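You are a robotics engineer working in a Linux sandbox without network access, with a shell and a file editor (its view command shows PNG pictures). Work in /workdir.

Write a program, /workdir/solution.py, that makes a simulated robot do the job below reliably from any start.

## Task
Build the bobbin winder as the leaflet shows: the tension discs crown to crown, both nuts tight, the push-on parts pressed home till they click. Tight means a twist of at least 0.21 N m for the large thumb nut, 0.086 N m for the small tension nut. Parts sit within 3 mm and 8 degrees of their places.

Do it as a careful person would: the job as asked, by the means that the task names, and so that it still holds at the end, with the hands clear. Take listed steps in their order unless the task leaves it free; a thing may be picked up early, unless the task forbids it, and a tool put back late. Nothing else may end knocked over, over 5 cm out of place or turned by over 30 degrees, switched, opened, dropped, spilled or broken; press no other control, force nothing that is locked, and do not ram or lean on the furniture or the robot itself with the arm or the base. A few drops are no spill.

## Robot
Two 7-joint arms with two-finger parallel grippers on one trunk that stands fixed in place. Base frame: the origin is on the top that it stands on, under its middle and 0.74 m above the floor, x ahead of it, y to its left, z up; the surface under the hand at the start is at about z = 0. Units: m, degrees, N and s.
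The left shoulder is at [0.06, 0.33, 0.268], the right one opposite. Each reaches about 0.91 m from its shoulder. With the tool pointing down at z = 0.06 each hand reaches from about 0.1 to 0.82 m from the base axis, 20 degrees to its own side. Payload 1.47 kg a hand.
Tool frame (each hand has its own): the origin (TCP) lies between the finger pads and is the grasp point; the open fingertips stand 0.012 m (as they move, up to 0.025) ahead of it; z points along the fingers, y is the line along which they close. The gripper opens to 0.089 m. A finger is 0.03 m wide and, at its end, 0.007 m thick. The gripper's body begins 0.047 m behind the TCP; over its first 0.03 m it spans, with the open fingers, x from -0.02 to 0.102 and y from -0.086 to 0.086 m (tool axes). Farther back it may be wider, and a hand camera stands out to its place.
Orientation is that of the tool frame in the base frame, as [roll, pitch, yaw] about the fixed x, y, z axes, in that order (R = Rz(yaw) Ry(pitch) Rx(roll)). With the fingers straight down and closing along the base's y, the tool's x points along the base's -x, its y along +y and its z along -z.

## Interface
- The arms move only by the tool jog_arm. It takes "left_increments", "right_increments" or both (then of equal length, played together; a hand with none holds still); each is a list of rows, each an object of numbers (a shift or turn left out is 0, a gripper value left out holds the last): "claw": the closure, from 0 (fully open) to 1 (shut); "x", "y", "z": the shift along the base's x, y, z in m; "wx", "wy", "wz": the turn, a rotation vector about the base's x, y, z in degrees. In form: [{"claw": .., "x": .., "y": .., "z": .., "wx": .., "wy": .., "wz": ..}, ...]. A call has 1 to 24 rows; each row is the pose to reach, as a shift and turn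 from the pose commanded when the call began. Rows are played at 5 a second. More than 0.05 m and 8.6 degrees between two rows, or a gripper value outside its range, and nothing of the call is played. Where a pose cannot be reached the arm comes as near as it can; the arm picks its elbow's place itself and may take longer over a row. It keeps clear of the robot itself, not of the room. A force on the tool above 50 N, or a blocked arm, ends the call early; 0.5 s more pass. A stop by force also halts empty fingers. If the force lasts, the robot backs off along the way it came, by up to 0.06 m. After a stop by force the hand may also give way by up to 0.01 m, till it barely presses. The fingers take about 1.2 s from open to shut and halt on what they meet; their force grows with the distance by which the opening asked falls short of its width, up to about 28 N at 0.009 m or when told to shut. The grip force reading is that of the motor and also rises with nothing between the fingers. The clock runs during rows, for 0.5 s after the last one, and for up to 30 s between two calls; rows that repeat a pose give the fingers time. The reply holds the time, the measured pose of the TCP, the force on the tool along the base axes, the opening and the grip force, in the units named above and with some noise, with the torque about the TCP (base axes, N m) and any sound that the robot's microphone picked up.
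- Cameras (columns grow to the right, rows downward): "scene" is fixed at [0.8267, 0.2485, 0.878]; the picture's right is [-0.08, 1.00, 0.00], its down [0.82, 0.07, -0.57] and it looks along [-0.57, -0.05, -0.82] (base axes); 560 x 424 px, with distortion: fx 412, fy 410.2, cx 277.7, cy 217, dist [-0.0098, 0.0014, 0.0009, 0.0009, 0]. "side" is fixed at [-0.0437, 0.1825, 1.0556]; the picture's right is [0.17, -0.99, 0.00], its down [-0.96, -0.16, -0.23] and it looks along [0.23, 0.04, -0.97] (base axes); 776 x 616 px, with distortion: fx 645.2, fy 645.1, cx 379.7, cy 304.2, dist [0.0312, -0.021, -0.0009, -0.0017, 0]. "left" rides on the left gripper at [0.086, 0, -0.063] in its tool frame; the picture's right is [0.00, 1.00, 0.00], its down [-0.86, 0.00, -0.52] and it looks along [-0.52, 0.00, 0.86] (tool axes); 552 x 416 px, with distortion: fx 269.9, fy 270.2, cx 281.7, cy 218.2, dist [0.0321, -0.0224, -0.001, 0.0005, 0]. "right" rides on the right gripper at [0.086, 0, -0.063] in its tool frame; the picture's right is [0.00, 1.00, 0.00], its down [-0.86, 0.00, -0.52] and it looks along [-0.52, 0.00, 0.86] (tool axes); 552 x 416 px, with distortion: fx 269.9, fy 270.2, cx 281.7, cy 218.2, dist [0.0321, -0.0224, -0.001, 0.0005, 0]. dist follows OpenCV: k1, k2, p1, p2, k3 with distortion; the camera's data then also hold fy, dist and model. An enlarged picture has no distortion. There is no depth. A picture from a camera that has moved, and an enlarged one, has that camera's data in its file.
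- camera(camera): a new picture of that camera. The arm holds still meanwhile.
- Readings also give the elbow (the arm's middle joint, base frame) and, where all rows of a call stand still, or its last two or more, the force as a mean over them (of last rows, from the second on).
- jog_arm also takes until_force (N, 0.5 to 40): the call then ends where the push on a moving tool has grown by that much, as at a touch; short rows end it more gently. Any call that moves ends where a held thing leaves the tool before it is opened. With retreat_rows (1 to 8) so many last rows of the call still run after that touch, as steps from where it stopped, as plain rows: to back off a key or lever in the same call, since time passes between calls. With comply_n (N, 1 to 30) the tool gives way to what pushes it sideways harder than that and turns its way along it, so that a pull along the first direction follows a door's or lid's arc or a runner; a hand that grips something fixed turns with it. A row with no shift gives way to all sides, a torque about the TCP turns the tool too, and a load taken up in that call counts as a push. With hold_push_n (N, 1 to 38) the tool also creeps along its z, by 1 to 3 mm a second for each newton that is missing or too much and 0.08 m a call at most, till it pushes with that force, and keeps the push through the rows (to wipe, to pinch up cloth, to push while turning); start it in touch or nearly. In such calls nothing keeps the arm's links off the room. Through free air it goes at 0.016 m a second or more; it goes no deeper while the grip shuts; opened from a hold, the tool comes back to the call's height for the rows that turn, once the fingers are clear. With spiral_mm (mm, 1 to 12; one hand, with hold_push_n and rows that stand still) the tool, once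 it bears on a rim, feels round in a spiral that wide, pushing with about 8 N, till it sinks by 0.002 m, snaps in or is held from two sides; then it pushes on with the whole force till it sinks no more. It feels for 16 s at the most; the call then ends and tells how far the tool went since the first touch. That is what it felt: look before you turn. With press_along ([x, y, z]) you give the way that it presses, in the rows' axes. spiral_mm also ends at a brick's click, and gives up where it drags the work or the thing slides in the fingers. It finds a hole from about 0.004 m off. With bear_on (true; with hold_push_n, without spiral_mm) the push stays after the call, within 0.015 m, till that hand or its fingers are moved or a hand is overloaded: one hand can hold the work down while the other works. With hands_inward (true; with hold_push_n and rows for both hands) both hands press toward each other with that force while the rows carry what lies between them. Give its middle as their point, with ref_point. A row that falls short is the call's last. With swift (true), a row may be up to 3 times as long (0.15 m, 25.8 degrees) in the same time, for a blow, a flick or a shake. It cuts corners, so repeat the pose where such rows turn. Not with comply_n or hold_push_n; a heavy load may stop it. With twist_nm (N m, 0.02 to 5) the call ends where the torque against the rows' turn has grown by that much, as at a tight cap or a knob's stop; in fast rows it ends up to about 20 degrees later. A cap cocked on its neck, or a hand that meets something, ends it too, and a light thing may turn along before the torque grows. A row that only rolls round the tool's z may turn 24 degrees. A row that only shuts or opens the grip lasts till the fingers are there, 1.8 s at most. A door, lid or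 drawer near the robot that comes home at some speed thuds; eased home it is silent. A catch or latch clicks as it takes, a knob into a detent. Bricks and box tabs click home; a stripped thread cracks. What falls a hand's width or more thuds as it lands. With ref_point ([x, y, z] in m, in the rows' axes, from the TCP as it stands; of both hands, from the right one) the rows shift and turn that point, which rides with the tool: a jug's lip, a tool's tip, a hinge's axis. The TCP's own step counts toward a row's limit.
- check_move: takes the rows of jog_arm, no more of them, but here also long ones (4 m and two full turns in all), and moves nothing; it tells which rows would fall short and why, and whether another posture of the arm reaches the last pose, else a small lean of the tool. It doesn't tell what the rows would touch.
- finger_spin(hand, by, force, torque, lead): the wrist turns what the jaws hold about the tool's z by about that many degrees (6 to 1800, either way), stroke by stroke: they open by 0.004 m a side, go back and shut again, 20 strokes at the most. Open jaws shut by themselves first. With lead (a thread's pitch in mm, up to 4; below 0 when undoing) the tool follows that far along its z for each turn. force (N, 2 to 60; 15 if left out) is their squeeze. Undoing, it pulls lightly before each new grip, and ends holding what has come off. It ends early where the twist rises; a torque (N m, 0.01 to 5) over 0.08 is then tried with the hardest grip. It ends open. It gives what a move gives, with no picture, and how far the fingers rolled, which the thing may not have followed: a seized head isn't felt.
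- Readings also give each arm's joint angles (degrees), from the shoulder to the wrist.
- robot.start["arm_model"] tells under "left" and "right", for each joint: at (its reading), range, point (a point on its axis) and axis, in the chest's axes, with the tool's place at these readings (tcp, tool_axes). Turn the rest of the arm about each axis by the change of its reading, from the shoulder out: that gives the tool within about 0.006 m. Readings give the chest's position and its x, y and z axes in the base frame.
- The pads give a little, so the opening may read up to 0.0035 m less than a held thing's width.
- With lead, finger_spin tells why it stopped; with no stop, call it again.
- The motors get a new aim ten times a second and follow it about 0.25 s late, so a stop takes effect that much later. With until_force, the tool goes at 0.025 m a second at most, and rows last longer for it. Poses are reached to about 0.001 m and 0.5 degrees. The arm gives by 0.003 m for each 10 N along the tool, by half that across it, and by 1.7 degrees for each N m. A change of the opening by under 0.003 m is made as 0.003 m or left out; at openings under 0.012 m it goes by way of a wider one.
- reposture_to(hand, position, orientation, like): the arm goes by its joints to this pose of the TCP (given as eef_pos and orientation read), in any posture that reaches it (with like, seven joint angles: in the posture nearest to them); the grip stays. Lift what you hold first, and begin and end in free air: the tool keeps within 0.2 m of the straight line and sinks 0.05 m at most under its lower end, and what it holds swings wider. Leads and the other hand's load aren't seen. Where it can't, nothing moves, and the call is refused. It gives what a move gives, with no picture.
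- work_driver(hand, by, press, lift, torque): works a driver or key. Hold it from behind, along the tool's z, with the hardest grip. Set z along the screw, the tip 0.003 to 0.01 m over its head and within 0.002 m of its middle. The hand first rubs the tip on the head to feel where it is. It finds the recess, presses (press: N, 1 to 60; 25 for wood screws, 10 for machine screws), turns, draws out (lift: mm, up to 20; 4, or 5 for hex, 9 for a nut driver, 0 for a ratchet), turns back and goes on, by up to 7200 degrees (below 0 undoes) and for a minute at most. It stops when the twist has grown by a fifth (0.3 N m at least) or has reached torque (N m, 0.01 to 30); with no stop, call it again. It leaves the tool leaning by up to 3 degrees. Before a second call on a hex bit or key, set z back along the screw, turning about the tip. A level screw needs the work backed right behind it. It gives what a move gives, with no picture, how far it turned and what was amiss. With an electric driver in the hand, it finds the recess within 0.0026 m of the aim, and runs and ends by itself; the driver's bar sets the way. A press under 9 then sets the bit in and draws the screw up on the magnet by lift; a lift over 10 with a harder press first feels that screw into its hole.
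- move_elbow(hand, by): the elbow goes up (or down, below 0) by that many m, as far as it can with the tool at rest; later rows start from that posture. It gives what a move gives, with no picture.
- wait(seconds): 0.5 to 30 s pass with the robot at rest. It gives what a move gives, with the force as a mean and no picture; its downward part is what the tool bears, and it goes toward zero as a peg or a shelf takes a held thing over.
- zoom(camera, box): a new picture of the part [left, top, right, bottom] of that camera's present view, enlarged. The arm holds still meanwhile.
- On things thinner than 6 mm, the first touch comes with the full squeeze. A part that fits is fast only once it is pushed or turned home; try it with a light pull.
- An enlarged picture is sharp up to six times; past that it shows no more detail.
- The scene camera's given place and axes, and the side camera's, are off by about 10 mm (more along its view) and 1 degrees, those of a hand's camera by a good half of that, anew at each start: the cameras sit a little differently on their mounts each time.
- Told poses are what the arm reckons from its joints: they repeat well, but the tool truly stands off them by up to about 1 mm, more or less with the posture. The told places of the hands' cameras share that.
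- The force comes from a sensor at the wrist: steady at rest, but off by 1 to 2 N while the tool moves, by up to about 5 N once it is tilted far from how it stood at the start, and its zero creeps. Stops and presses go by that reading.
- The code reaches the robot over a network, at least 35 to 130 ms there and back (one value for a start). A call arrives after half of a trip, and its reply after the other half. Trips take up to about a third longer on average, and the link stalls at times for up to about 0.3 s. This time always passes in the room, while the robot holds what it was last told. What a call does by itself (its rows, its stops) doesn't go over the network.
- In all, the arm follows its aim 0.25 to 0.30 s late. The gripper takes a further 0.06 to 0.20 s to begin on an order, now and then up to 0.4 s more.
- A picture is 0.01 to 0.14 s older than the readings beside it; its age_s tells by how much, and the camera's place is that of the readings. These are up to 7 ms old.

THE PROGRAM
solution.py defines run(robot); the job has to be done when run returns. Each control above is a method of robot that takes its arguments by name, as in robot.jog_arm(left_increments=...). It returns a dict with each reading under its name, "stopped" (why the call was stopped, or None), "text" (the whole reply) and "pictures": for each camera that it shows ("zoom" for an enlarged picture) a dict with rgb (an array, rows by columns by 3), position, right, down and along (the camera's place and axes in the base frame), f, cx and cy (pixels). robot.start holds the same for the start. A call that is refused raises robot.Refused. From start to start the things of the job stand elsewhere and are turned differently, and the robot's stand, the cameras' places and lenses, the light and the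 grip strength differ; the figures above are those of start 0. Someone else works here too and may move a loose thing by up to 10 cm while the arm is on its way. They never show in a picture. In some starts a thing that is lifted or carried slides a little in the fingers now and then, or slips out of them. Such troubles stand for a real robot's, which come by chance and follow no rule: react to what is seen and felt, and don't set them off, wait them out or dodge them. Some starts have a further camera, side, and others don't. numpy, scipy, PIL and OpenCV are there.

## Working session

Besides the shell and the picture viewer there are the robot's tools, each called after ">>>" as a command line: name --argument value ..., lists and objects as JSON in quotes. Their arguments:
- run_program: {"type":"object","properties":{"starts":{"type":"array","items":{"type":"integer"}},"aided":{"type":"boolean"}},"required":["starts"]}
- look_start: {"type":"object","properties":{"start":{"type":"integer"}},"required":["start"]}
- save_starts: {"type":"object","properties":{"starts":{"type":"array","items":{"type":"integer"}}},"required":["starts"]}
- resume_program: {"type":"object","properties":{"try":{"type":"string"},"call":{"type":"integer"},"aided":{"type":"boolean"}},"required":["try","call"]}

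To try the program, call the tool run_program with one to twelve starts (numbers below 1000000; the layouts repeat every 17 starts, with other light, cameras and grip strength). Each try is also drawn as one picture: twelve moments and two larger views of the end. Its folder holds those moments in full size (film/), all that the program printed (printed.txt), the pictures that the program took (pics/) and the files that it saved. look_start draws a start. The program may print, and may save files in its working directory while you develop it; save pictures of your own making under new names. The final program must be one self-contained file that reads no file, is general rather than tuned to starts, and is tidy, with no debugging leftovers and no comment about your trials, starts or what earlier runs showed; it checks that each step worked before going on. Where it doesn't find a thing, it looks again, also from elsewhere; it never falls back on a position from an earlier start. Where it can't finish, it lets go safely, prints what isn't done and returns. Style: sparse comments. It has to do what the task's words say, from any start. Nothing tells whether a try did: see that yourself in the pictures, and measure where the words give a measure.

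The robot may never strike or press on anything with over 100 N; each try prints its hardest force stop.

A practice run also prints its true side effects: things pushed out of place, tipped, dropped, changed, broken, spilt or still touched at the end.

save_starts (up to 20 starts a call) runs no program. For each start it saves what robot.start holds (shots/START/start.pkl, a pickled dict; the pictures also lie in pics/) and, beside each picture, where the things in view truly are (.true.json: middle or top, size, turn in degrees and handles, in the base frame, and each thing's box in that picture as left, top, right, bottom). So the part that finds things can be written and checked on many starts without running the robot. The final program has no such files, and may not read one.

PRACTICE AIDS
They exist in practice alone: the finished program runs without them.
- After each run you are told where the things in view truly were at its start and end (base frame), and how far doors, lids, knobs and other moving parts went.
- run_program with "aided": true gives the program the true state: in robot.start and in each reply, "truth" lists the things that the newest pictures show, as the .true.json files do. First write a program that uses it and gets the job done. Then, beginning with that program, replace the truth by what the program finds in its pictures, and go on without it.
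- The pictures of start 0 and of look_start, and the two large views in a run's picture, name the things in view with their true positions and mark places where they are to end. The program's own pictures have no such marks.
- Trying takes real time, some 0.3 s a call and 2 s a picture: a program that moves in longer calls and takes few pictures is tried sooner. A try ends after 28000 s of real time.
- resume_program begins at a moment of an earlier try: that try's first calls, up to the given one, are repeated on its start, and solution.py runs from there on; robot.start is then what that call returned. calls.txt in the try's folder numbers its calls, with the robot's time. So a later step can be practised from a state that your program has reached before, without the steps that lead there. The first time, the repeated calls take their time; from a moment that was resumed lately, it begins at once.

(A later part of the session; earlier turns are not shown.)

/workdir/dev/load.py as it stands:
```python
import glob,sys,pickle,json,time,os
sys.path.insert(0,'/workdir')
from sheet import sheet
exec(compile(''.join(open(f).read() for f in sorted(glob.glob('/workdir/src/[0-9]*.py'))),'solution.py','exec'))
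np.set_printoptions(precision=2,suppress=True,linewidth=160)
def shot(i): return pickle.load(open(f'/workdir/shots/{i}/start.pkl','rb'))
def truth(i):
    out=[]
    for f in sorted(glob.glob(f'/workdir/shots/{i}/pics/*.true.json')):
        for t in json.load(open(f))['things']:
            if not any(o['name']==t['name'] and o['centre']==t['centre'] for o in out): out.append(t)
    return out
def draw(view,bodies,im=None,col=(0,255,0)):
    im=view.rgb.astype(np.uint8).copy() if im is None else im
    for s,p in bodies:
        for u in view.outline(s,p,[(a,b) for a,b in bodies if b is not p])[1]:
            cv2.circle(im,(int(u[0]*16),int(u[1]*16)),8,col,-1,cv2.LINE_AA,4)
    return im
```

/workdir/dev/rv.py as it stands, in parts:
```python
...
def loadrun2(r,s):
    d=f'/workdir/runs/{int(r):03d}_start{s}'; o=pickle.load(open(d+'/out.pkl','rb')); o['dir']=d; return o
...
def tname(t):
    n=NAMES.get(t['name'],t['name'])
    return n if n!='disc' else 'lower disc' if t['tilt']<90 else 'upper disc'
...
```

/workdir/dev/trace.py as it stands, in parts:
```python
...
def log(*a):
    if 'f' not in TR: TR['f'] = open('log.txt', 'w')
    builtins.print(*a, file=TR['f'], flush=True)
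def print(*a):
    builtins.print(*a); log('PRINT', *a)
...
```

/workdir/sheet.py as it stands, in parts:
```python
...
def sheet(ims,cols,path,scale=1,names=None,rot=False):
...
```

```bash
cd /workdir && grep -v '^  ' runs/011_start3/log.txt | cut -c1-330; echo; grep -v '^  ' runs/011_start7/log.txt | cut -c1-250 | grep -v '^left_\|^right_\|^chest\|^t:\|^truth'
```

```text
LOOSE {'lower disc': 67, 'tyre': 128, 'stopper': 101, 'spool': 176, 'spring': 68, 'spool pin': 123, 'washer': 70, 'felt': 106, 'guide post': 100, 'upper disc': 62, 'bush': 104, 'spindle': 113, 'small nut': 95, 'bobbin': 62, 'wheel': 299, 'knob': 78, 'large nut': 49}
===== bush 17.647990209
GRIP bush [-0.08 -0.02  0.06  0.23 -0.72  0.01] [-0.5  -0.04  0.53  0.28 -0.46  0.02] (0.8149694293689005, 151.6124872359331) (0.7757605638611935, 151.6124872359331)
HOME bush [-0.16 -0.13] 0.9244488591826814 178.35249936281343
ERR [-0.39  0.14 -0.13]
ENTRY bush -3.4263780964001995 [0.03 0.07 0.57]
SEAT bush -1.0658141036401503e-14 -0.026048140511676365
CHECK bush [ 0.21 -0.29  0.2  -0.36  0.48  0.  ] (0.9001999765535571, 131.60902653504726)
===== spindle 18.963379895
GRIP spindle [ 0.02  0.   -0.02 -0.12  0.14 -0.01] [ 0.13  0.01 -0.15 -0.13  0.05  0.01] (0.7177166280214902, 225.30706227159868) (0.7087016351438986, 226.2285961166517)
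HOME spindle [-0.04  0.14] 0.9194624410301216 123.26326658678349
ERR [ 0.57  0.17 -0.44]
ENTRY spindle -1.5383597371701327 [ 0.84 -0.11 -0.07]
SPIRAL spindle -13.540582252392213
SEAT spindle -5.329070518200751e-15 -0.13920956658513006
CHECK spindle [ 0.01 -0.22 -0.09 -0.12  0.06  0.  ] (0.7356757682948146, 242.46849533989464)
===== tyre 20.092832754
GRIP tyre [-0.08 -0.   -0.08 -0.1  -0.76  0.02] [ 0.21  0.01 -0.38 -0.17 -0.51  0.01] (0.8260747601347919, 238.53619415224594) (0.8138826388840315, 238.53619415224594)
HOME tyre [ 0.14 -0.31] 0.8699671465406089 235.36325995502574
ERR [-0.01  0.03  0.21]
ENTRY tyre -3.785096584131466 [0.27 0.07 0.21]
SEAT tyre -3.552713678800501e-15 1.1149034158685325
PUSH tyre -5.884234492819168 0
TOUCH tyre 0.1496589031962472
PRESS tyre 0.049658903196245774 0
CHECK tyre [ 0.5   0.32  0.15  0.27  0.39 -0.  ] (0.9297602974270744, 155.6037460586412)
===== bobbin 22.50374448
PRINT TROUBLE bobbin the bobbin slipped out of the fingers
===== wheel 23.364294096
GRIP wheel [-0.04 -0.03 -0.29 -0.05 -0.48  0.52] [ 0.05 -0.03 -0.85 -0.31  0.06  0.62] (0.6648077420671511, 610.1927078404792) (0.8429903433872502, 610.1927078404792)
HOME wheel [0. 0.] 0.0 0.0
ERR [-0.24  0.29 -0.07]
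ENTRY wheel -2.666525869749318 [-0.08 -0.02  1.33]
SEAT wheel 3.552713678800501e-15 16.93337912669874
PUSH wheel 10.733379126698729 0
CHECK wheel [ 0.05 -0.11  7.55  0.4   0.7   0.03] (0.39283841443197903, 686.0881437494849)
WHEEL -154.290892655548
===== washer 28.993833487
PRINT TROUBLE washer the washer is out of reach
===== large nut 29.100967085
GRIP large nut [ 0.02  0.05  0.06 -0.02  0.9  -0.  ] [-0.66 -0.04  0.68  0.2   0.43 -0.01] (0.6728279116997662, 185.02873421906048) (0.692123453689013, 185.02873421906048)
HOME large nut [ 0.06 -0.05] 0.7788797713860539 55.164422698000386
ERR [-0.69 -0.27  0.29]
ENTRY large nut -1.7099789073972644 [-0.25 -0.04 -0.03]
SPIN 39.079108618272414 t: 354.1
left_eef_pos: [0.3145, 0.2703, 0.0801]
left_orientation: [179.4, 0.0, 141.2]
left_contact_force: [-0.4, -0.1, -0.4]
left_mean force: [-0.19, -0.03, -0.37]
left_ft_torque: [0.0, -0.06, 0.01]
left_width: 0.042
left_finger_force: 0.1
left_joint angles: [56.9, -37.3, -51.4, 167.0, -41.6, 46.4, -175.4]
left_elbow: [0.0121, 0.4791, 0.521]
right_eef_pos: [0.2331, -0.4298, 0.3298]
right_orientation: [-180.0, 0.2, 60.0]
right_contact_force: [0.0, 0.3, -0.3]
right_mean force: [0.01, 0.28, -0.28]
right_ft_torque: [-0.04, 0.0, -0.01]
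right_width: 0.0889
right_finger_force: 0.1
right_joint angles: [-29.0, -55.8, -0.4, 141.9, -0.5, 93.9, -89.3]
right_elbow: [-0.1259, -0.227, 0.476]
chest position: [0.0, -0.0002, 0.2679]
chest axes: [[1.0, 0.0, 0.0], [0.0, 1.0, 0.0], [0.0, 0.0, 1.0]]
fingers rolled: 1000.0
strokes: 7
SPIN 34.97883122462147 t: 415.6
left_eef_pos: [0.3142, 0.2707, 0.076]
left_orientation: [-179.7, 0.3, 140.7]
left_contact_force: [-0.9, -0.1, 0.2]
left_mean force: [-0.72, -0.04, 0.16]
left_ft_torque: [0.0, -0.13, 0.01]
left_width: 0.0409
left_finger_force: 0.0
left_joint angles: [59.1, -38.2, -55.2, 166.9, -43.8, 46.4, -175.3]
left_elbow: [0.0161, 0.4871, 0.517]
right_eef_pos: [0.2331, -0.4298, 0.3298]
right_orientation: [-180.0, 0.2, 60.0]
right_contact_force: [0.2, 0.2, -0.3]
right_mean force: [0.18, 0.18, -0.31]
right_ft_torque: [-0.03, 0.03, -0.01]
right_width: 0.0889
right_finger_force: 0.1
right_joint angles: [-28.9, -55.8, -0.5, 141.9, -0.6, 93.9, -89.2]
right_elbow: [-0.1269, -0.2278, 0.4759]
chest position: [0.0, -0.0002, 0.2679]
chest axes: [[1.0, 0.0, 0.0], [0.0, 1.0, 0.0], [0.0, 0.0, 1.0]]
fingers rolled: 900.0
strokes: 6
SPIN 31.97605069385008 t: 471.7
left_eef_pos: [0.315, 0.2702, 0.073]
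left_orientation: [-180.0, -0.6, -3.1]
left_contact_force: [-0.5, -0.2, 0.1]
left_mean force: [-0.54, -0.25, 0.04]
left_ft_torque: [0.02, -0.07, 0.0]
left_width: 0.0413
left_finger_force: 0.0
left_joint angles: [12.7, -24.9, 0.7, 170.1, 0.3, 34.2, 10.0]
left_elbow: [-0.014, 0.3461, 0.5559]
right_eef_pos: [0.2331, -0.4298, 0.3298]
right_orientation: [-180.0, 0.2, 60.0]
right_contact_force: [0.3, 0.2, -0.3]
right_mean force: [0.31, 0.12, -0.24]
right_ft_torque: [-0.02, 0.04, 0.0]
right_width: 0.0889
right_finger_force: 0.0
right_joint angles: [-28.8, -55.8, -0.5, 141.9, -0.6, 93.9, -89.2]
right_elbow: [-0.1269, -0.2278, 0.4759]
chest position: [0.0, -0.0002, 0.2679]
chest axes: [[1.0, 0.0, 0.0], [0.0, 1.0, 0.0], [0.0, 0.0, 1.0]]
fingers rolled: 556.0
strokes: 6
stopped: the twist at the wrist rose to the torque asked for
CHECK large nut [-0.17 -0.01 -0.53  0.01 -1.01 -0.01] (0.715154925647142, 194.03374678339367)
===== knob 30.202751527
PRINT TROUBLE knob the fingers missed the knob
===== lower disc 33.921251381
GRIP lower disc [-0.    0.    0.02 -0.04 -0.19 -0.  ] [-0.12 -0.01  0.14 -0.05 -0.3  -0.  ] (0.8544467854624703, 119.35830870365879) (0.8440868076668269, 119.35830870365879)
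HOME lower disc [ 0.22 -0.16] 0.8444305430471265 144.48506148722913
ERR [0.15 0.12 0.32]
ENTRY lower disc -4.079783111641461 [ 0.39  0.14 -0.08]
SEAT lower disc 0.0 0.12021688835853439
CHECK lower disc [ 0.07  0.17 -0.17 -1.71 -1.8   0.  ] (0.8489710628686258, 103.48384102506955)
===== upper disc 36.115347265
GRIP upper disc [-0.24  0.01 -0.01 -0.11 -0.34  0.  ] [-0.17  0.01 -0.08 -0.13 -0.28  0.  ] (0.7798560129757423, 119.35830870365879) (0.7855324638444117, 119.35830870365879)
HOME upper disc [ 0.23 -0.16] 0.892673472117145 78.87940314290681
ERR [-0.28  0.25  0.05]
ENTRY upper disc -3.8507503665067304 [-0.17  0.6   0.15]
SEAT upper disc -3.552713678800501e-15 -0.15073001911620665
CHECK upper disc [ 0.1   0.06 -0.23  0.36  0.41 -0.  ] (0.9931623704356137, 105.27871573036504)
===== spring 38.094426316
GRIP spring [-0.39  0.03  0.    0.06 -0.25 -0.  ] [-1.38 -0.07  1.15 -0.19  0.56  0.02] (0.6961481691589059, 119.01967484433055) (0.731375966088834, 120.98366712108185)
HOME spring [-0.05 -0.08] 0.9171817441016359 71.44758496108862
ERR [ 0.66 -0.45 -0.06]
ENTRY spring -3.5553762012673786 [0.32 0.5  0.44]
SEAT spring 0.0 -0.5554586042855298
CHECK spring [-0.03  0.05 -0.21  0.78  0.31 -0.  ] (0.7977189761424797, 109.48038847465469)
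===== small nut 40.220731995
GRIP small nut [ 0.27 -0.01  0.02  0.    0.39  0.  ] [-0.07 -0.02  0.34  0.04  0.17  0.01] (0.8760844796933611, 142.54267021523785) (0.8769445207162669, 142.54267021523785)
HOME small nut [ 0.21 -0.05] 0.9041277815185959 52.124857688361345
ERR [-0.2   0.33 -0.29]
ENTRY small nut -4.085073920173734 [-0.11  0.06 -0.09]
SPIN 38.11672888664884 t: 668.6
left_eef_pos: [0.2827, 0.148, 0.0779]
left_orientation: [179.2, 0.1, 120.0]
left_contact_force: [-0.5, -0.1, -0.1]
left_mean force: [-0.63, -0.16, 0.02]
left_ft_torque: [0.03, -0.04, 0.0]
left_width: 0.0311
left_finger_force: 0.2
left_joint angles: [83.9, -27.7, -50.3, 163.1, -34.6, 40.4, -175.3]
left_elbow: [0.0889, 0.44, 0.5429]
right_eef_pos: [0.2331, -0.4298, 0.3298]
right_orientation: [-180.0, 0.2, 60.0]
right_contact_force: [0.0, -0.1, -0.3]
right_mean force: [0.0, -0.15, -0.34]
right_ft_torque: [0.01, -0.01, -0.01]
right_width: 0.0889
right_finger_force: 0.1
right_joint angles: [-28.7, -55.8, -0.6, 141.9, -0.7, 93.9, -89.1]
right_elbow: [-0.1269, -0.2278, 0.4759]
chest position: [0.0, -0.0002, 0.2679]
chest axes: [[1.0, 0.0, 0.0], [0.0, 1.0, 0.0], [0.0, 0.0, 1.0]]
fingers rolled: 1080.0
strokes: 7
SPIN 35.017898523707046 t: 728.8
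left_eef_pos: [0.2827, 0.1483, 0.0748]
left_orientation: [179.4, 0.6, 118.9]
left_contact_force: [-0.9, -0.2, 0.3]
left_mean force: [-0.96, -0.03, 0.37]
left_ft_torque: [0.04, -0.1, 0.0]
left_width: 0.0311
left_finger_force: 0.0
left_joint angles: [85.2, -28.1, -52.3, 163.5, -36.3, 39.7, -175.6]
left_elbow: [0.0919, 0.4429, 0.5421]
right_eef_pos: [0.2331, -0.4298, 0.3298]
right_orientation: [-180.0, 0.2, 60.0]
right_contact_force: [0.1, -0.1, -0.2]
right_mean force: [0.11, -0.2, -0.25]
right_ft_torque: [0.0, 0.01, -0.01]
right_width: 0.0889
right_finger_force: 0.0
right_joint angles: [-28.6, -55.8, -0.6, 141.9, -0.7, 93.9, -89.0]
right_elbow: [-0.1269, -0.229, 0.4761]
chest position: [0.0, -0.0002, 0.2679]
chest axes: [[1.0, 0.0, 0.0], [0.0, 1.0, 0.0], [0.0, 0.0, 1.0]]
fingers rolled: 900.0
strokes: 6
SPIN 34.11801245362666 t: 763.5
left_eef_pos: [0.2829, 0.1484, 0.0739]
left_orientation: [-179.9, 0.8, -159.9]
left_contact_force: [-1.0, -0.5, 0.3]
left_mean force: [-0.99, -0.31, 0.35]
left_ft_torque: [0.08, -0.12, 0.01]
left_width: 0.0308
left_finger_force: 0.1
left_joint angles: [64.1, -20.7, -28.1, 164.7, -18.2, 34.7, -107.3]
left_elbow: [0.0558, 0.3949, 0.5578]
right_eef_pos: [0.2331, -0.4298, 0.3298]
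right_orientation: [-180.0, 0.2, 60.0]
right_contact_force: [0.0, -0.2, -0.2]
right_mean force: [0.07, -0.18, -0.25]
right_ft_torque: [0.03, 0.0, 0.0]
right_width: 0.0889
right_finger_force: 0.0
right_joint angles: [-28.6, -55.8, -0.6, 141.9, -0.7, 93.9, -89.0]
right_elbow: [-0.1269, -0.229, 0.4761]
chest position: [0.0, -0.0002, 0.2679]
chest axes: [[1.0, 0.0, 0.0], [0.0, 1.0, 0.0], [0.0, 0.0, 1.0]]
fingers rolled: 310.0
strokes: 4
stopped: the twist at the wrist rose to the torque asked for
CHECK small nut [ 0.06 -0.   -0.02 -0.33  0.34  0.  ] (0.8607260907425356, 150.83686064690679)
===== guide post 41.352970658
PRINT TROUBLE guide post the guide post is out of reach
===== spool pin 41.880680931
GRIP spool pin [-0.14 -0.13 -0.   -0.14  0.01 -0.  ] [-0.12 -0.13 -0.23 -0.14  0.42 -0.  ] (0.4188600441865111, 206.51235422534972) (0.4104321080234896, 206.51235422534972)
HOME spool pin [0.24 0.32] 0.9648435549003713 25.69110401656067
ERR [-0.16  0.59 -0.06]
ENTRY spool pin -1.661206625725498 [ 0.04  0.09 -0.01]
SPIRAL spool pin -3.6079709896423964
SEAT spool pin 7.993605777301127e-15 4.464901641003976
PUSH spool pin -3.4379476772214304 0
TOUCH spool pin 0.47681265800102324
PRESS spool pin -0.023187341998976763 0
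CHECK spool pin [ 0.02  0.1   3.86  0.41 -0.11  0.  ] (0.2737551542726632, 255.06986591319247)
===== felt 43.395278207
GRIP felt [-0.42  0.03 -0.05 -0.28 -0.54 -0.01] [-0.24  0.04 -0.24 -0.35 -0.36 -0.02] (0.8623129115739824, 202.71496656137577) (0.8738350332308461, 202.71496656137577)
HOME felt [0.35 0.02] 0.2034664667796663 117.35323917778013
ERR [0.15 0.4  0.48]
ENTRY felt 0.880161271527399 [ 0.8  -0.88  0.03]
SPIRAL felt 0.4801613258674422
PRINT TROUBLE felt the felt would not go on
===== spool 47.153114418
GRIP spool [-0.12  0.01 -0.04 -0.05  0.42  0.01] [ 0.01  0.03 -0.22 -0.05  0.35 -0.01] (0.8193674251210731, 311.39675743628777) (0.8123863291832302, 311.39675743628777)
HOME spool [2.08 0.1 ] 0.7353438782809887 206.2415587276684
ERR [ 1.02 -0.28  0.28]
ENTRY spool 1.1807003701426595 [ 0.67  0.05 -0.1 ]
SPIRAL spool 0.7828867807717614
PRINT TROUBLE spool the spool would not go on
===== stopper 48.145986704
GRIP stopper [-0.15  0.06  0.04 -0.02 -0.23  0.01] [-0.76  0.04  0.58  0.16 -1.28  0.02] (0.7229323575700548, 156.15006506416057) (0.7695121455344567, 152.19880758871005)
HOME stopper [0.3  0.18] 0.47796809341682767 123.22557960331207
ERR [ 0.26 -0.78 -0.1 ]
ENTRY stopper 0.6017696439755014 [ 0.74 -0.24 -0.05]
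SPIRAL stopper -0.5982597988540306
PRINT TROUBLE stopper the stopper would not go on

LOOSE {'lower disc': 45, 'spool pin': 119, 'tyre': 131, 'spring': 74, 'washer': 59, 'upper disc': 56, 'guide post': 76, 'felt': 123, 'stopper': 113, 'large nut': 98, 'small nut': 97, 'wheel': 288, 'spool': 175, 'knob': 65, 'spindle': 108, 'bush': 74,
===== bush 19.227266057
GRIP bush [ 0.13 -0.02  0.07 -0.   -0.49 -0.  ] [-0.39  0.03  0.6  -0.06 -0.17 -0.01] (0.6779725833227331, 152.92148417492882) (0.7734404772191263, 152.92148417492882)
HOME bush [-0.28  0.26] 0.9157598328082722 172.69763258635183
ERR [-0.05  0.22  0.5 ]
ENTRY bush -3.997456938881683 [0.49 0.14 0.  ]
SEAT bush -3.552713678800501e-15 0.002930671477741953
CHECK bush [ 0.12  0.06 -0.16  0.02  0.26  0.  ] (0.9137116818575544, 134.25320035181866)
===== spindle 20.406530789
GRIP spindle [ 0.01 -0.01 -0.05  0.05  0.39  0.03] [ 0.15 -0.02 -0.2   0.05  0.23  0.07] (0.7568287023432478, 226.2495400676756) (0.7901370576240246, 226.2495400676756)
HOME spindle [-0.1   0.05] 0.8914243551733773 123.26326658678349
ERR [0.08 0.64 0.03]
ENTRY spindle -0.9756897227248444 [ 0.32  0.2  -0.02]
SPIRAL spindle -13.774786083367108
SEAT spindle 0.0 -0.27478608336710764
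CHECK spindle [-0.06 -0.17  0.22  0.01 -0.15  0.  ] (0.7970032855167135, 242.46849533989464)
===== tyre 21.513647055
GRIP tyre [-0.27 -0.01 -0.05 -0.16 -0.36  0.01] [-0.14 -0.02 -0.17 -0.19 -0.27  0.02] (0.8632659692455342, 240.8044211660313) (0.8557426194810961, 240.8044211660313)
HOME tyre [-0.33 -0.26] 0.8048946527438331 238.43678476778777
ERR [-0.1   0.62  0.13]
ENTRY tyre -1.675507510580811 [ 0.23 -0.16  0.02]
SPIRAL tyre -18.66657645991669
SEAT tyre 3.552713678800501e-15 1.2279294027855876
PUSH tyre -4.870808633352009 0
TOUCH tyre 0.18284186507244726
PRESS tyre -0.31715813492755274 0
CHECK tyre [-0.    0.01  0.36  0.07  0.18  0.  ] (0.8772481827461209, 158.83435050408272)
===== bobbin 23.68571236
GRIP bobbin [ 0.16 -0.19  0.05 -0.07 -0.1  -0.  ] [-0.08 -0.19  0.31 -0.02 -0.26  0.  ] (0.7745210689693649, 159.76534082362372) (0.7646779706083624, 159.76534082362372)
HOME bobbin [-0.35  0.24] 0.8909673753875479 129.17408619838017
ERR [ 0.27 -0.38 -0.68]
ENTRY bobbin -3.9764977382307123 [ 0.03 -0.26  0.02]
SEAT bobbin 0.0 -0.47649773823070873
PUSH bobbin -1.0742034872315287 0
TOUCH bobbin -0.12622400169405523
PRESS bobbin -0.4262240016940666 0
CHECK bobbin [ 0.14 -0.28 -0.62  0.09 -0.16 -0.  ] (0.8559751093885852, 146.80099838447435)
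===== wheel 26.025711849
GRIP wheel [ 0.05 -0.08 -0.26  0.18  1.18  0.3 ] [ 0.12 -0.08 -0.42  0.15  1.24  0.29] (0.7016589058056325, 609.0291645152265) (0.7269514028033293, 609.0291645152265)
HOME wheel [0. 0.] 0.0 0.0
ERR [-0.02  0.01  0.45]
ENTRY wheel -4.250299709000625 [ 0.26  0.02 -0.25]
SEAT wheel -1.0658141036401503e-14 15.849700290999387
PUSH wheel 11.448416606937386 0
CHECK wheel [ 0.19 -0.12 13.04  0.77  0.3   0.09] (0.7694317768533265, 666.3886476637347)
WHEEL 1.2376089964708405
===== washer 35.832087538
PRINT TROUBLE washer the washer is out of reach
===== large nut 35.935871528
GRIP large nut [-0.11 -0.23  0.    0.02  0.93  0.01] [-2.06 -0.22  1.72 -0.03 -0.58  0.01] (0.5785111731890881, 185.39486385427944) (0.7035302549799065, 188.53645650786922)
HOME large nut [-0.6   0.49] 0.7810133366722923 55.164422698000386
ERR [-0.16 -0.44 -0.13]
ENTRY large nut -3.7287937477898794 [ 0.28 -0.39  0.27]
SPIN 37.27368534593599 t: 400.1
fingers rolled: 930.0
strokes: 6
SPIN 35.18007299809968 t: 462.4
fingers rolled: 900.0
strokes: 6
SPIN 33.471459337839825 t: 498.5
fingers rolled: 310.0
strokes: 4
stopped: the twist at the wrist rose to the torque asked for
CHECK large nut [-0.06  0.18  0.22 -1.85 -1.14 -0.  ] (0.6120996461744027, 194.03374678339367)
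===== knob 37.99267886
GRIP knob [-0.08 -0.16 -0.01 -0.15  0.33  0.7 ] [-0.02 -0.22 -0.08 -0.23  0.56  1.08] (0.7231137314889241, 152.04447821388845) (0.7829650728017333, 152.04447821388845)
HOME knob [-0.54 -0.07] 0.3161196046219016 24.040412945518
ERR [-0.59  0.38  0.3 ]
ENTRY knob -3.717342759377381 [0.01 0.76 0.3 ]
SEAT knob 0.0 1.9826572406226113
PUSH knob -3.714719937726276 0
TOUCH knob -0.6900043801227866
PRESS knob -2.290004380122781 0
CHECK knob [ 0.04  0.02 14.26  0.23  0.38  0.  ] (0.061618300109511484, 158.3693390857881)
===== lower disc 42.992493092
PRINT TROUBLE lower disc the lower disc is not where it was
===== upper disc 46.490577036
PRINT TROUBLE upper disc the upper disc is not where it was
===== spring 48.52746163
GRIP spring [-0.67 -0.22 -0.    0.14 -0.54  0.01] [-1.84 -0.04  1.22  0.21  0.19 -0.  ] (0.6545849230578589, 117.81694172626331) (0.7968699760309541, 117.81694172626331)
HOME spring [-0.12 -0.33] 0.772072149014696 143.85674295651114
ERR [-0.04  0.37  0.27]
ENTRY spring -3.9324133531796264 [-0.08 -0.05  0.07]
SEAT spring 0.0 -1.6320061145409852
CHECK spring [-0.01  0.04 -1.35 -0.49  0.44 -0.  ] (0.3840561243711715, 109.48038847465469)
===== small nut 50.396284488
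GRIP small nut [ 0.2  -0.24  0.03 -0.07 -0.05  0.  ] [-0.11 -0.25  0.35 -0.03 -0.11  0.01] (0.7533095761251914, 148.43023739546553) (0.7695872239411932, 148.43023739546553)
HOME small nut [ 0.01 -0.74] 0.7657999435001381 108.11158055105417
ERR [-0.16 -0.09 -0.16]
ENTRY small nut -4.460025951826836 [-0.31  0.02 -0.46]
SPIN 37.74621148166312 t: 692.4
fingers rolled: 950.0
strokes: 6
SPIN 34.83970128084255 t: 752.6
fingers rolled: 900.0
strokes: 6
SPIN 32.93503151647653 t: 787.7
fingers rolled: 310.0
strokes: 4
stopped: the twist at the wrist rose to the torque asked for
CHECK small nut [-0.17 -0.48 -0.26  0.01 -0.05  0.  ] (0.9215976081015903, 150.83686064690679)
===== guide post 52.354448339
GRIP guide post [ 0.04 -0.07 -0.02 -0.05  0.23  0.41] [ 0.44 -0.11 -0.63 -0.08 -0.3   0.67] (0.7231494186188288, 162.63080665498404) (0.7356504453370801, 162.63080665498404)
HOME guide post [-0.29  1.86] 0.0 0.0
ERR [ 0.04  0.   -0.51]
ENTRY guide post -1.9238350643831055 [ 0.67  0.11 -0.  ]
SPIRAL guide post -6.905900075913181
SEAT guide post -8.881784197001252e-16 0.9132712644092891
PUSH guide post -1.8671869735112523 0
TOUCH guide post -0.2903614052265908
PRESS guide post -0.39036140522658513 0
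CHECK guide post [ 0.41 -0.17 -0.28  0.17 -0.15  0.  ] (0.8165038859438432, 128.57329719682602)
===== spool pin 56.679215772
GRIP spool pin [-0.57 -0.19  0.01  0.11  0.97 -0.01] [-1.23 -0.19  0.92  0.1   1.45 -0.  ] (0.5647384716351252, 206.61506544576162) (0.5546297222141567, 208.72717704613052)
HOME spool pin [ 0.72 -0.14] 0.6653812468581531 25.69110401656067
ERR [ 0.05 -0.34 -0.03]
ENTRY spool pin -1.9277808418419156 [ 0.6  -0.18  2.07]
SPIRAL spool pin -5.634403550711539
SEAT spool pin -8.881784197001252e-16 2.3645720528205914
PUSH spool pin -3.934338124735625 0
TOUCH spool pin 0.409638594773412
PRESS spool pin -0.1903614052265823 0
CHECK spool pin [ 0.32 -0.36 -0.57 -0.55 -0.59  0.  ] (0.6670238293507249, 255.06986591319247)
===== felt 58.671193077
GRIP felt [-0.02 -0.23 -0.02 -0.17 -0.2  -0.  ] [ 0.07 -0.23 -0.12 -0.21 -0.11 -0.01] (0.8135109757742164, 198.88676389619144) (0.8138119531084104, 198.88676389619144)
HOME felt [ 0.15 -0.13] 0.032021966887020886 112.94898385863122
ERR [ 0.28  0.01 -0.71]
ENTRY felt 0.49415112294384755 [ 0.58  0.12 -0.02]
SPIRAL felt 0.4962755483558112
PRINT TROUBLE felt the felt would not go on
===== spool 61.158924034
GRIP spool [ 0.29 -0.24 -0.02  0.04  0.32  0.01] [ 0.48 -0.25 -0.32  0.05  0.2   0.01] (0.8096088134142156, 313.2817130284416) (0.8244293980914251, 313.2817130284416)
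HOME spool [0.67 0.29] 0.25461123532925506 181.17595503583578
ERR [ 0.76  0.29 -0.01]
ENTRY spool 0.7907675754540548 [ 0.59  0.78 -0.1 ]
SPIRAL spool 0.9936129755023586
PRINT TROUBLE spool the spool would not go on
===== stopper 62.111192554
GRIP stopper [-0.57  0.14  0.01  0.06 -0.6  -0.02] [-1.07  0.12  0.4   0.14 -1.95 -0.01] (0.7929009857245133, 151.9612748593742) (0.8087371152019964, 155.52174653344264)
HOME stopper [-0.25  0.35] 0.11645823973540392 111.48089875224824
ERR [ 0.05  0.1  -0.25]
ENTRY stopper 0.6547433336757678 [ 0.76 -0.96  0.01]
SPIRAL stopper 0.5590979620682219
PRINT TROUBLE stopper the stopper would not go on
```

View /workdir/runs/011_start3/film.png

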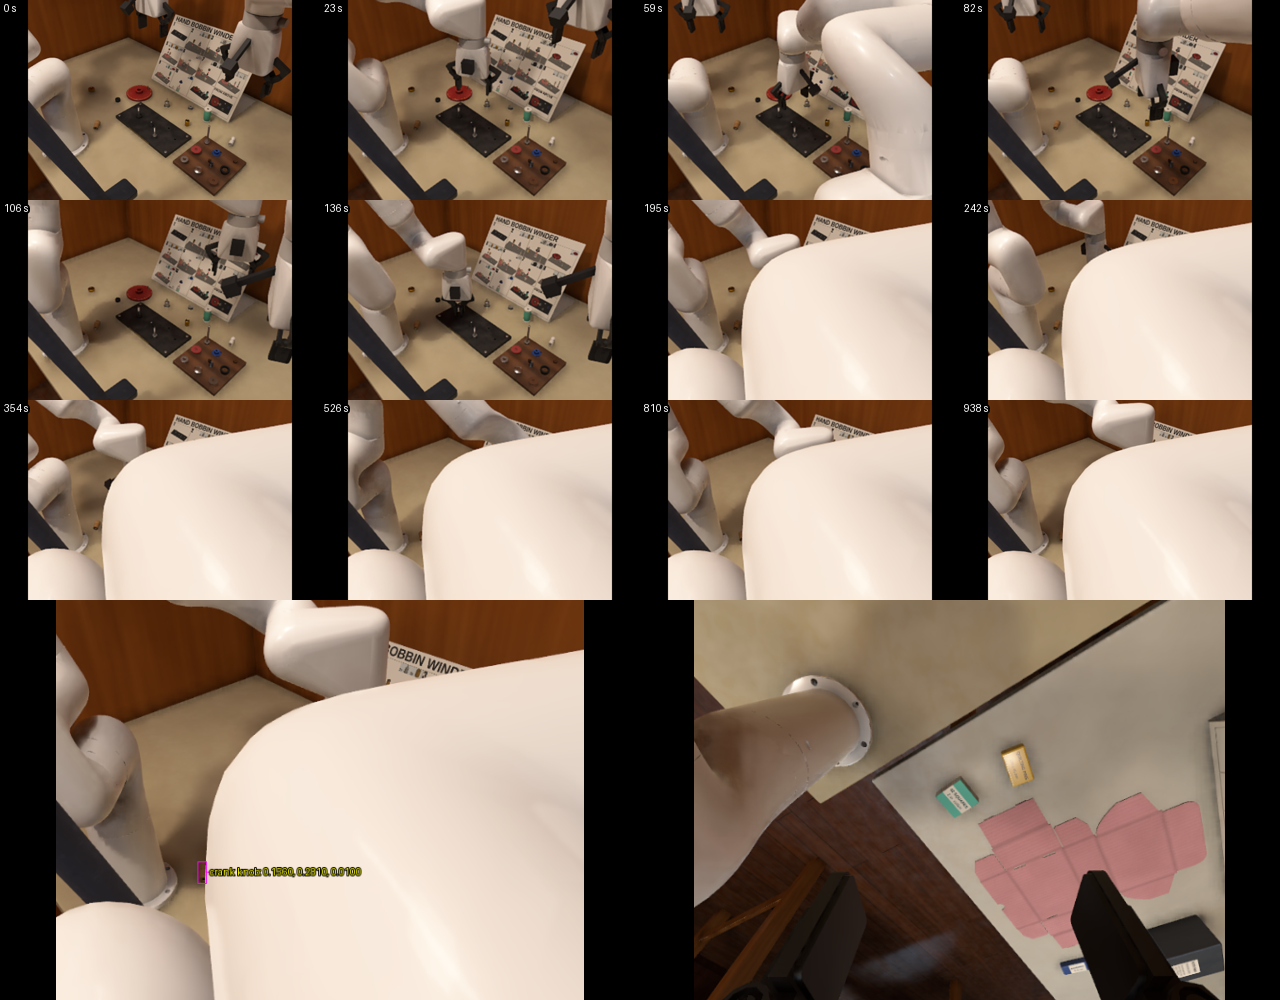

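```bash
cd /workdir && cat > dev/sec.sh <<'EOF'
#!/bin/bash
# sec.sh run start part [width]
awk -v p="===== $3" 'index($0,"===== ")==1{on=(index($0,p)==1)} on' /workdir/runs/$(printf %03d $1)_start$2/log.txt | grep -v '^left_\|^right_\|^chest\|^t:\|^truth' | sed 's/left_increments://;s/right_increments://;s/jog_arm/jog/;s/  */ /g' | cut -c1-${4:-210}
EOF
chmod +x dev/sec.sh; dev/sec.sh 11 7 wheel 260; dev/sec.sh 11 3 bobbin
```

```text
===== wheel 26.025711849
 [279.1] reposture_to hand:right like:[45, -56, 0, 142, 0, 94, 90] -> [ 202. -188.4 329.8] w31.2 F [ 0. -0.2 0.4] dq 3.0 | 
 [282.0] reposture_to hand:left like:[27, 8, 0, 130, 0, 43, 88] -> [466. 122.3 106.2] w38.4 F [ 0.3 0.4 -0.6] dq 1.0 | 
 [283.2] jog 2r:claw=0.52 -> [466. 122.3 106.1] w42.4 F [ 0.4 0.4 -0.6] | 
 [284.3] wait seconds:0.5 -> [466. 122.3 106.2] w42.4 F [ 0.3 0.4 -0.6] | 
 view 86 left at [465. 122. 7.] 143.0
 [289.5] reposture_to hand:left like:[27, 7, 0, 130, 0, 42, 92] -> [464. 122.2 104.8] w42.4 F [ 0.3 0.2 -0.5] dq 1.0 | 
 [290.5] jog 2r:claw=0.52 -> [464. 122.2 104.7] w42.4 F [ 0.3 0.3 -0.6] | 
 [291.6] wait seconds:0.5 -> [464. 122.2 104.7] w42.4 F [ 0.3 0.3 -0.5] | 
 view 87 left at [463. 122. 6.] 143.0
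 [292.9] jog 2r:x=0.15 y=0.12 z=-52.80 wx=0.00 wy=-0.00 -> [464.1 121.8 51.9] w42.4 F [ 0.1 0.3 -0.6] | 
 [294.3] jog 4r:x=-0.70 y=-0.08 z=-12.20 until_force:4 -> [463. 122. 39.6] w42.4 F [ 0.2 0.4 -0.5] | 
 [295.7] jog 4r:x=0.40 y=-0.28 z=-3.00 until_force:3 -> [463.4 121.9 36.7] w42.4 F [ 0.2 0.2 -0.4] | 
 [297.4] jog 3r:claw=1.00 -> [463.2 122. 36.6] w32.1 F [ 0.4 0.2 -0.4] | 
 [298.4] jog 2r:z=6.00 -> [463.6 121.3 42.6] w32.1 F [ 0.2 0.2 -3.6] | 
 [299.5] jog 2r:z=62.00 -> [463.1 121.6 104.8] w32.1 F [ 0.2 0.2 -3. ] | 
 [301.0] reposture_to hand:left like:[37, -20, 0, 159, 0, 41, 97] -> [307.9 145.1 106.8] w32.1 F [ 0.3 0.1 -3. ] dq 1.0 | 
 [302.1] wait seconds:0.5 -> [308.2 144.9 107.2] w32.1 F [ 0.2 0. -3. ] | 
 view 88 left at [308. 145. 76.] 126.0
GRIP wheel [ 0.05 -0.08 -0.26 0.18 1.18 0.3 ] [ 0.12 -0.08 -0.42 0.15 1.24 0.29] (0.7016589058056325, 609.0291645152265) (0.7269514028033293, 609.0291645152265)
 view 89 left at [308. 144. 36.] 34
HOME wheel [0. 0.] 0.0 0.0
 [304.0] jog 2r:x=0.27 y=0.52 z=-25.27 wx=-1.11 wy=0.43 wz=0.30 -> [308.3 145.1 82.1] w32.1 F [ 0.2 0.1 -3.2] | 
ERR [-0.02 0.01 0.45]
 [306.2] jog 8r:x=0.02 z=-7.00 until_force:6 -> [308.6 145.1 74.4] w32.1 F [ 0.4 0.2 -3.3] | 
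ENTRY wheel -4.250299709000625 [ 0.26 0.02 -0.25]
 [307.4] jog 5r:z=-17.30 until_force:8 -> [309. 144.6 71.9] w32.1 F [ 0.2 0.4 -3.3] stopped in row 3 (left hand): the force on the tool changed by as much as was asked; the c | 
 [309.2] jog 20r:z=-19.05 until_force:6 -> [308.7 144.7 70.2] w32.1 F [ 0.3 0.1 -3.4] stopped in row 6 (left hand): the force on the tool changed by as much as was asked; the c | 
SEAT wheel -1.0658141036401503e-14 15.849700290999387
 [312.8] jog 22r:z=-29.85 until_force:38 -> [308.5 144.7 65.8] w32.1 F [ 0.3 0.3 -3.3] stopped in row 15 (left hand): the force on the tool changed by as much as was asked; the | 
PUSH wheel 11.448416606937386 0
 [313.9] jog 2r:claw=0.54 -> [308.4 144.8 65.7] w41.6 F [ 0.2 0.3 -0.7] | 
 [314.9] jog 2r:z=41.12 -> [307.7 145.1 106.2] w41.6 F [ 0. 0.1 -0.7] | 
 [315.9] wait seconds:0.5 -> [307.8 145. 106.4] w41.6 F [ 0.1 -0.1 -0.7] | 
 view 90 left at [308. 144. 24.] 143.0
CHECK wheel [ 0.19 -0.12 13.04 0.77 0.3 0.09] (0.7694317768533265, 666.3886476637347)
WHEEL 1.2376089964708405
===== bobbin 22.50374448
 [222.7] reposture_to hand:left like:[19, 10, 0, 128, 0, 42, -156] -> [500.4 179.8 93.9] w39.2 F [-0.3 -0.3 -0.1] dq 1.0 | 
 [223.9] jog 2r:claw=0.65 -> [500.1 179.8 94. ] w31.1 F [-0.7 -0.6 0.1] | 
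 [225.0] wait seconds:0.5 -> [500.2 179.8 94.1] w31.1 F [-0.7 -0.6 0.1] | 
 view 72 left at [500. 180. 6.] 44.44
 [226.1] jog 2r:x=0.50 y=-0.59 z=-52.89 wx=-0.05 wy=-0.27 -> [500.7 179.2 41.2] w31.1 F [-0.1 -0.6 0.5] | 
 [227.5] jog 4r:x=-0.28 y=-0.14 z=-12.06 until_force:4 -> [500.3 179.3 29.8] w31.1 F [-0.4 -0.3 0.3] | 
 [228.9] jog 4r:x=0.12 y=-0.24 z=-3.00 until_force:3 -> [500.6 178.8 26.4] w31.1 F [-0.3 -0.2 0.1] | 
 [230.9] jog 3r:claw=1.00 -> [500.6 178.8 26.4] w19.9 F [-0.3 -0.1 0.4] | 
 [231.8] jog 2r:z=6.00 -> [500.8 178.8 32.3] w19.9 F [-0.5 -0.2 -0.4] | 
 [232.8] jog 2r:z=61.95 -> [499.5 179. 94.4] w19.9 F [-0.4 -0.7 -0.9] | 
 [234.5] reposture_to hand:left like:[27, -25, 0, 163, 0, 42, -140] -> [339.3 195.6 111.2] w0.0 F [-0.6 -0.3 -0.9] dq 5.0 stopped (left hand): the held thing left the tool; the commanded pose is now the measure
PRINT TROUBLE bobbin the bobbin slipped out of the fingers
```

```bash
cd /workdir && cat runs/011_start*/log.txt | grep '^  \[' | sed 's/.*| //' | sort | uniq -c | sort -rn | cut -c1-420 | head -30; grep -i -c 'click\|thud\|sound' runs/011_start*/log.txt; grep -h -o 'stopped[^|]*' runs/011_start*/log.txt | sed 's/[0-9]\+/N/g' | sort | uniq -c; ls runs/011_start7; tail -5 runs/011_start7/calls.txt
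```

```text
    692 
      5 heard: snap
      4 fingers rolled: 900.0 / strokes: 6
      3 fingers rolled: 310.0 / strokes: 4 / stopped: the twist at the wrist rose to the torque asked for
      1 the right tool went since the first touch: [0.002, -0.0017, 0.0001]
      1 the right tool went since the first touch: [0.0017, -0.0017, 0.0001]
      1 the right tool went since the first touch: [-0.0005, 0.0002, -0.0053]
      1 the right tool went since the first touch: [-0.0002, -0.0003, -0.0038]
      1 the left tool went since the first touch: [0.0025, -0.0012, -0.0004]
      1 the left tool went since the first touch: [0.0018, 0.0006, -0.0001]
      1 the left tool went since the first touch: [0.0017, 0.0029, -0.0018]
      1 the left tool went since the first touch: [0.0001, 0.0024, -0.0008]
      1 the left tool went since the first touch: [-0.002, -0.0012, 0.0001]
      1 the left tool went since the first touch: [-0.0014, -0.0002, 0.0001]
      1 the left tool went since the first touch: [-0.0005, -0.0003, -0.0001]
      1 the left tool went since the first touch: [-0.0004, -0.0001, -0.0003]
      1 stopped (left hand): the held thing left the tool; the commanded pose is now the measured one
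      1 fingers rolled: 950.0 / strokes: 6
      1 fingers rolled: 930.0 / strokes: 6
      1 fingers rolled: 556.0 / strokes: 6 / stopped: the twist at the wrist rose to the torque asked for
      1 fingers rolled: 1080.0 / strokes: 7
      1 fingers rolled: 1000.0 / strokes: 7
runs/011_start3/log.txt:0
runs/011_start7/log.txt:0
      1 stopped (left hand): the held thing left the tool; the commanded pose is now the measured  
      1 stopped (left hand): the held thing left the tool; the commanded pose is now the measured one
      4 stopped in row N (left hand): it sank and bears again, or is held from two sides; the comm 
      6 stopped in row N (left hand): the force on the tool changed by as much as was asked; the  
     22 stopped in row N (left hand): the force on the tool changed by as much as was asked; the c 
      1 stopped in row N (right hand): it sank and bears again, or is held from two sides; the com 
      1 stopped in row N (right hand): the force on the tool changed by as much as was asked; the 
     10 stopped in row N (right hand): the force on the tool changed by as much as was asked; the  
      8 stopped: the twist at the wrist rose to the torque asked for
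calls.txt
film
film.png
log.txt
out.pkl
pics
printed.txt
solution.py
555 1009.1 s jog_arm
556 1011.2 s jog_arm
557 1028.4 s jog_arm
558 1030.4 s jog_arm
559 1031.3 s jog_arm
```

```bash
cd /workdir/dev && cat > show.py <<'EOF'
from rv import *
# show.py run start cols scale idx...
o=loadrun2(sys.argv[1],sys.argv[2]); ids=[int(a) for a in sys.argv[5:]]
sheet([np.asarray(o['views'][i]['pic']['rgb']) for i in ids],int(sys.argv[3]),'/workdir/v/a.png',float(sys.argv[4]),[f"{i} {o['views'][i]['tag']} {o['views'][i]['fn']}" for i in ids])
EOF
python3 show.py 11 7 3 1 82 85 87 88 90 94
```

```text
(no output)
```

View /workdir/v/a.png

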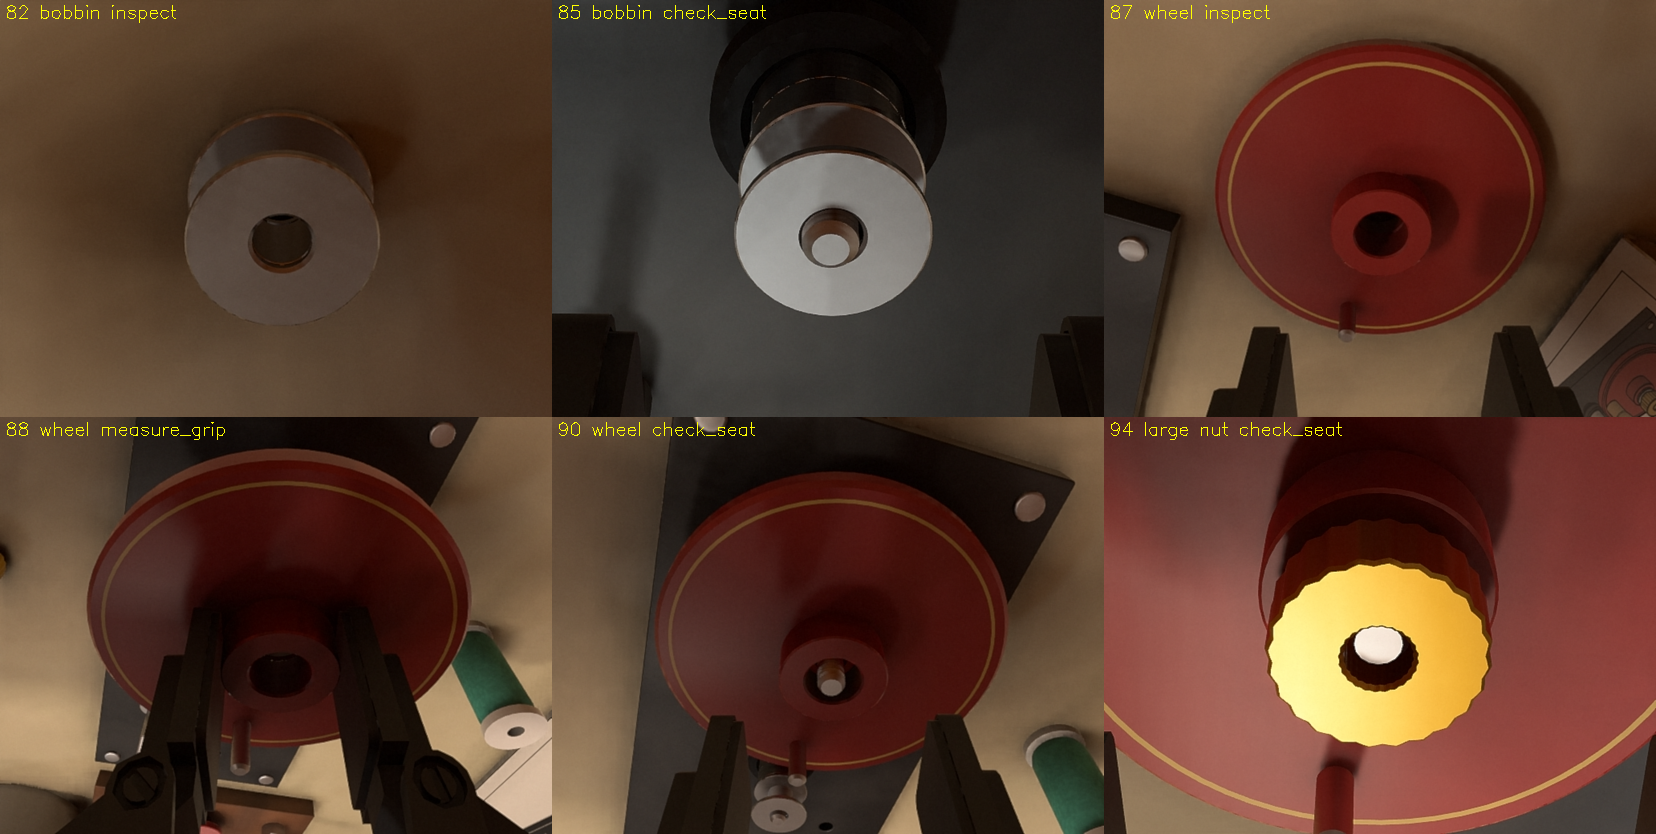

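```bash
cd /workdir && for s in 3 7; do grep -n 'heard\|=====' runs/011_start$s/log.txt | sed 's/  */ /g;s/_increments//' | grep -B1 heard | cut -c1-150; done; cd dev; python3 - <<'EOF'
from rv import *
for s in (3,7):
    o=loadrun2(11,s); last={}
    for i,e in enumerate(o['views']):
        if e['tag'] in ('wheel','large nut','knob','lower disc'):
            for t in e['truth']:
                n=tname(t)
                if n in ('wheel','bush','tyre','spindle','large nut','knob'):
                    k=(t['centre'],t['tilt'],t['foot_top_z'],t['yaw'])
                    if last.get(n)!=k: print(s,i,e['tag'],e['fn'],n,k)
                    last[n]=k
EOF
```

```text
175:===== tyre 20.092832754
203: [203.5] jog_arm left:16r:z=-15.11 until_force:38 -> [316.1 199.6 37.9] w27.3 F [-5.3 2.1 21.6] | heard: snap
--
582:===== spool pin 41.880680931
607: [801.5] jog_arm left:19r:z=-18.44 until_force:38 -> [331.9 96. 61. ] w6.3 F [-4. 1.7 22.5] | heard: snap
189:===== tyre 21.513647055
216: [213.2] jog_arm left:16r:z=-15.23 until_force:38 -> [258. 94.7 39.6] w26.7 F [-4.4 9. 24.1] | heard: snap
--
605:===== guide post 52.354448339
642: [833.1] jog_arm right:15r:z=-14.69 until_force:38 -> [231.1 50.4 45.5] w14.0 F [ 0.5 -0.4 2. ] stopped in row 15 (right hand): the force on the t
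657:===== spool pin 56.679215772
686: [892.7] jog_arm right:17r:z=-16.37 until_force:38 -> [195.5 15.8 61.2] w6.4 F [-0.3 -9.2 24.6] | heard: snap
3 73 wheel inspect bush ([0.315, 0.27, 0.03], 0, [0.018, 0.042], -144.0)
3 73 wheel inspect wheel ([0.417, 0.393, 0.013], 0, [0.0, 0.026], -12.0)
3 73 wheel inspect spindle ([0.315, 0.201, 0.034], 0, [0.016, 0.052], 24.0)
3 73 wheel inspect large nut ([0.281, 0.552, 0.008], 0, [0.0, 0.015], -81.0)
3 73 wheel inspect knob ([0.174, 0.341, 0.01], 86, [-0.001, 0.022], -138.0)
3 73 wheel inspect tyre ([0.315, 0.201, 0.022], 0, [0.018, 0.026], -94.0)
3 75 wheel measure_grip wheel ([0.315, 0.27, 0.083], 0, [0.07, 0.097], -87.0)
3 77 wheel check_seat wheel ([0.316, 0.27, 0.043], 2, [0.028, 0.059], -86.0)
3 79 large nut measure_grip large nut ([0.315, 0.27, 0.092], 0, [0.084, 0.099], -94.0)
3 81 large nut check_seat bush ([0.315, 0.27, 0.03], 0, [0.018, 0.042], -58.0)
3 81 large nut check_seat wheel ([0.315, 0.27, 0.035], 0, [0.022, 0.048], -31.0)
3 81 large nut check_seat large nut ([0.315, 0.27, 0.052], 0, [0.044, 0.059], -25.0)
3 83 lower disc inspect knob ([0.156, 0.281, 0.01], 86, [-0.005, 0.025], 142.0)
7 86 wheel inspect bush ([0.308, 0.145, 0.03], 0, [0.018, 0.042], 174.0)
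7 86 wheel inspect wheel ([0.463, 0.122, 0.013], 0, [0.0, 0.026], -131.0)
7 86 wheel inspect spindle ([0.259, 0.096, 0.034], 0, [0.016, 0.052], -17.0)
7 86 wheel inspect large nut ([0.173, 0.192, 0.008], 0, [0.0, 0.015], -120.0)
7 86 wheel inspect knob ([0.32, 0.408, 0.01], 86, [-0.001, 0.022], -179.0)
7 86 wheel inspect tyre ([0.259, 0.096, 0.022], 0, [0.018, 0.026], -60.0)
7 88 wheel measure_grip wheel ([0.308, 0.145, 0.084], 0, [0.071, 0.097], -136.0)
7 90 wheel check_seat bush ([0.308, 0.145, 0.03], 0, [0.018, 0.042], 173.0)
7 90 wheel check_seat wheel ([0.308, 0.144, 0.043], 1, [0.029, 0.057], -135.0)
7 92 large nut measure_grip large nut ([0.308, 0.144, 0.092], 0, [0.084, 0.099], -138.0)
7 94 large nut check_seat bush ([0.308, 0.145, 0.03], 0, [0.018, 0.042], 125.0)
7 94 large nut check_seat wheel ([0.307, 0.145, 0.035], 1, [0.021, 0.049], 149.0)
7 94 large nut check_seat large nut ([0.308, 0.145, 0.052], 0, [0.044, 0.059], -154.0)
7 96 knob measure_grip knob ([0.276, 0.112, 0.09], 1, [0.072, 0.107], 45.0)
7 98 knob check_seat wheel ([0.308, 0.145, 0.032], 3, [0.016, 0.048], 157.0)
7 98 knob check_seat knob ([0.282, 0.109, 0.044], 3, [0.026, 0.061], 47.0)
```

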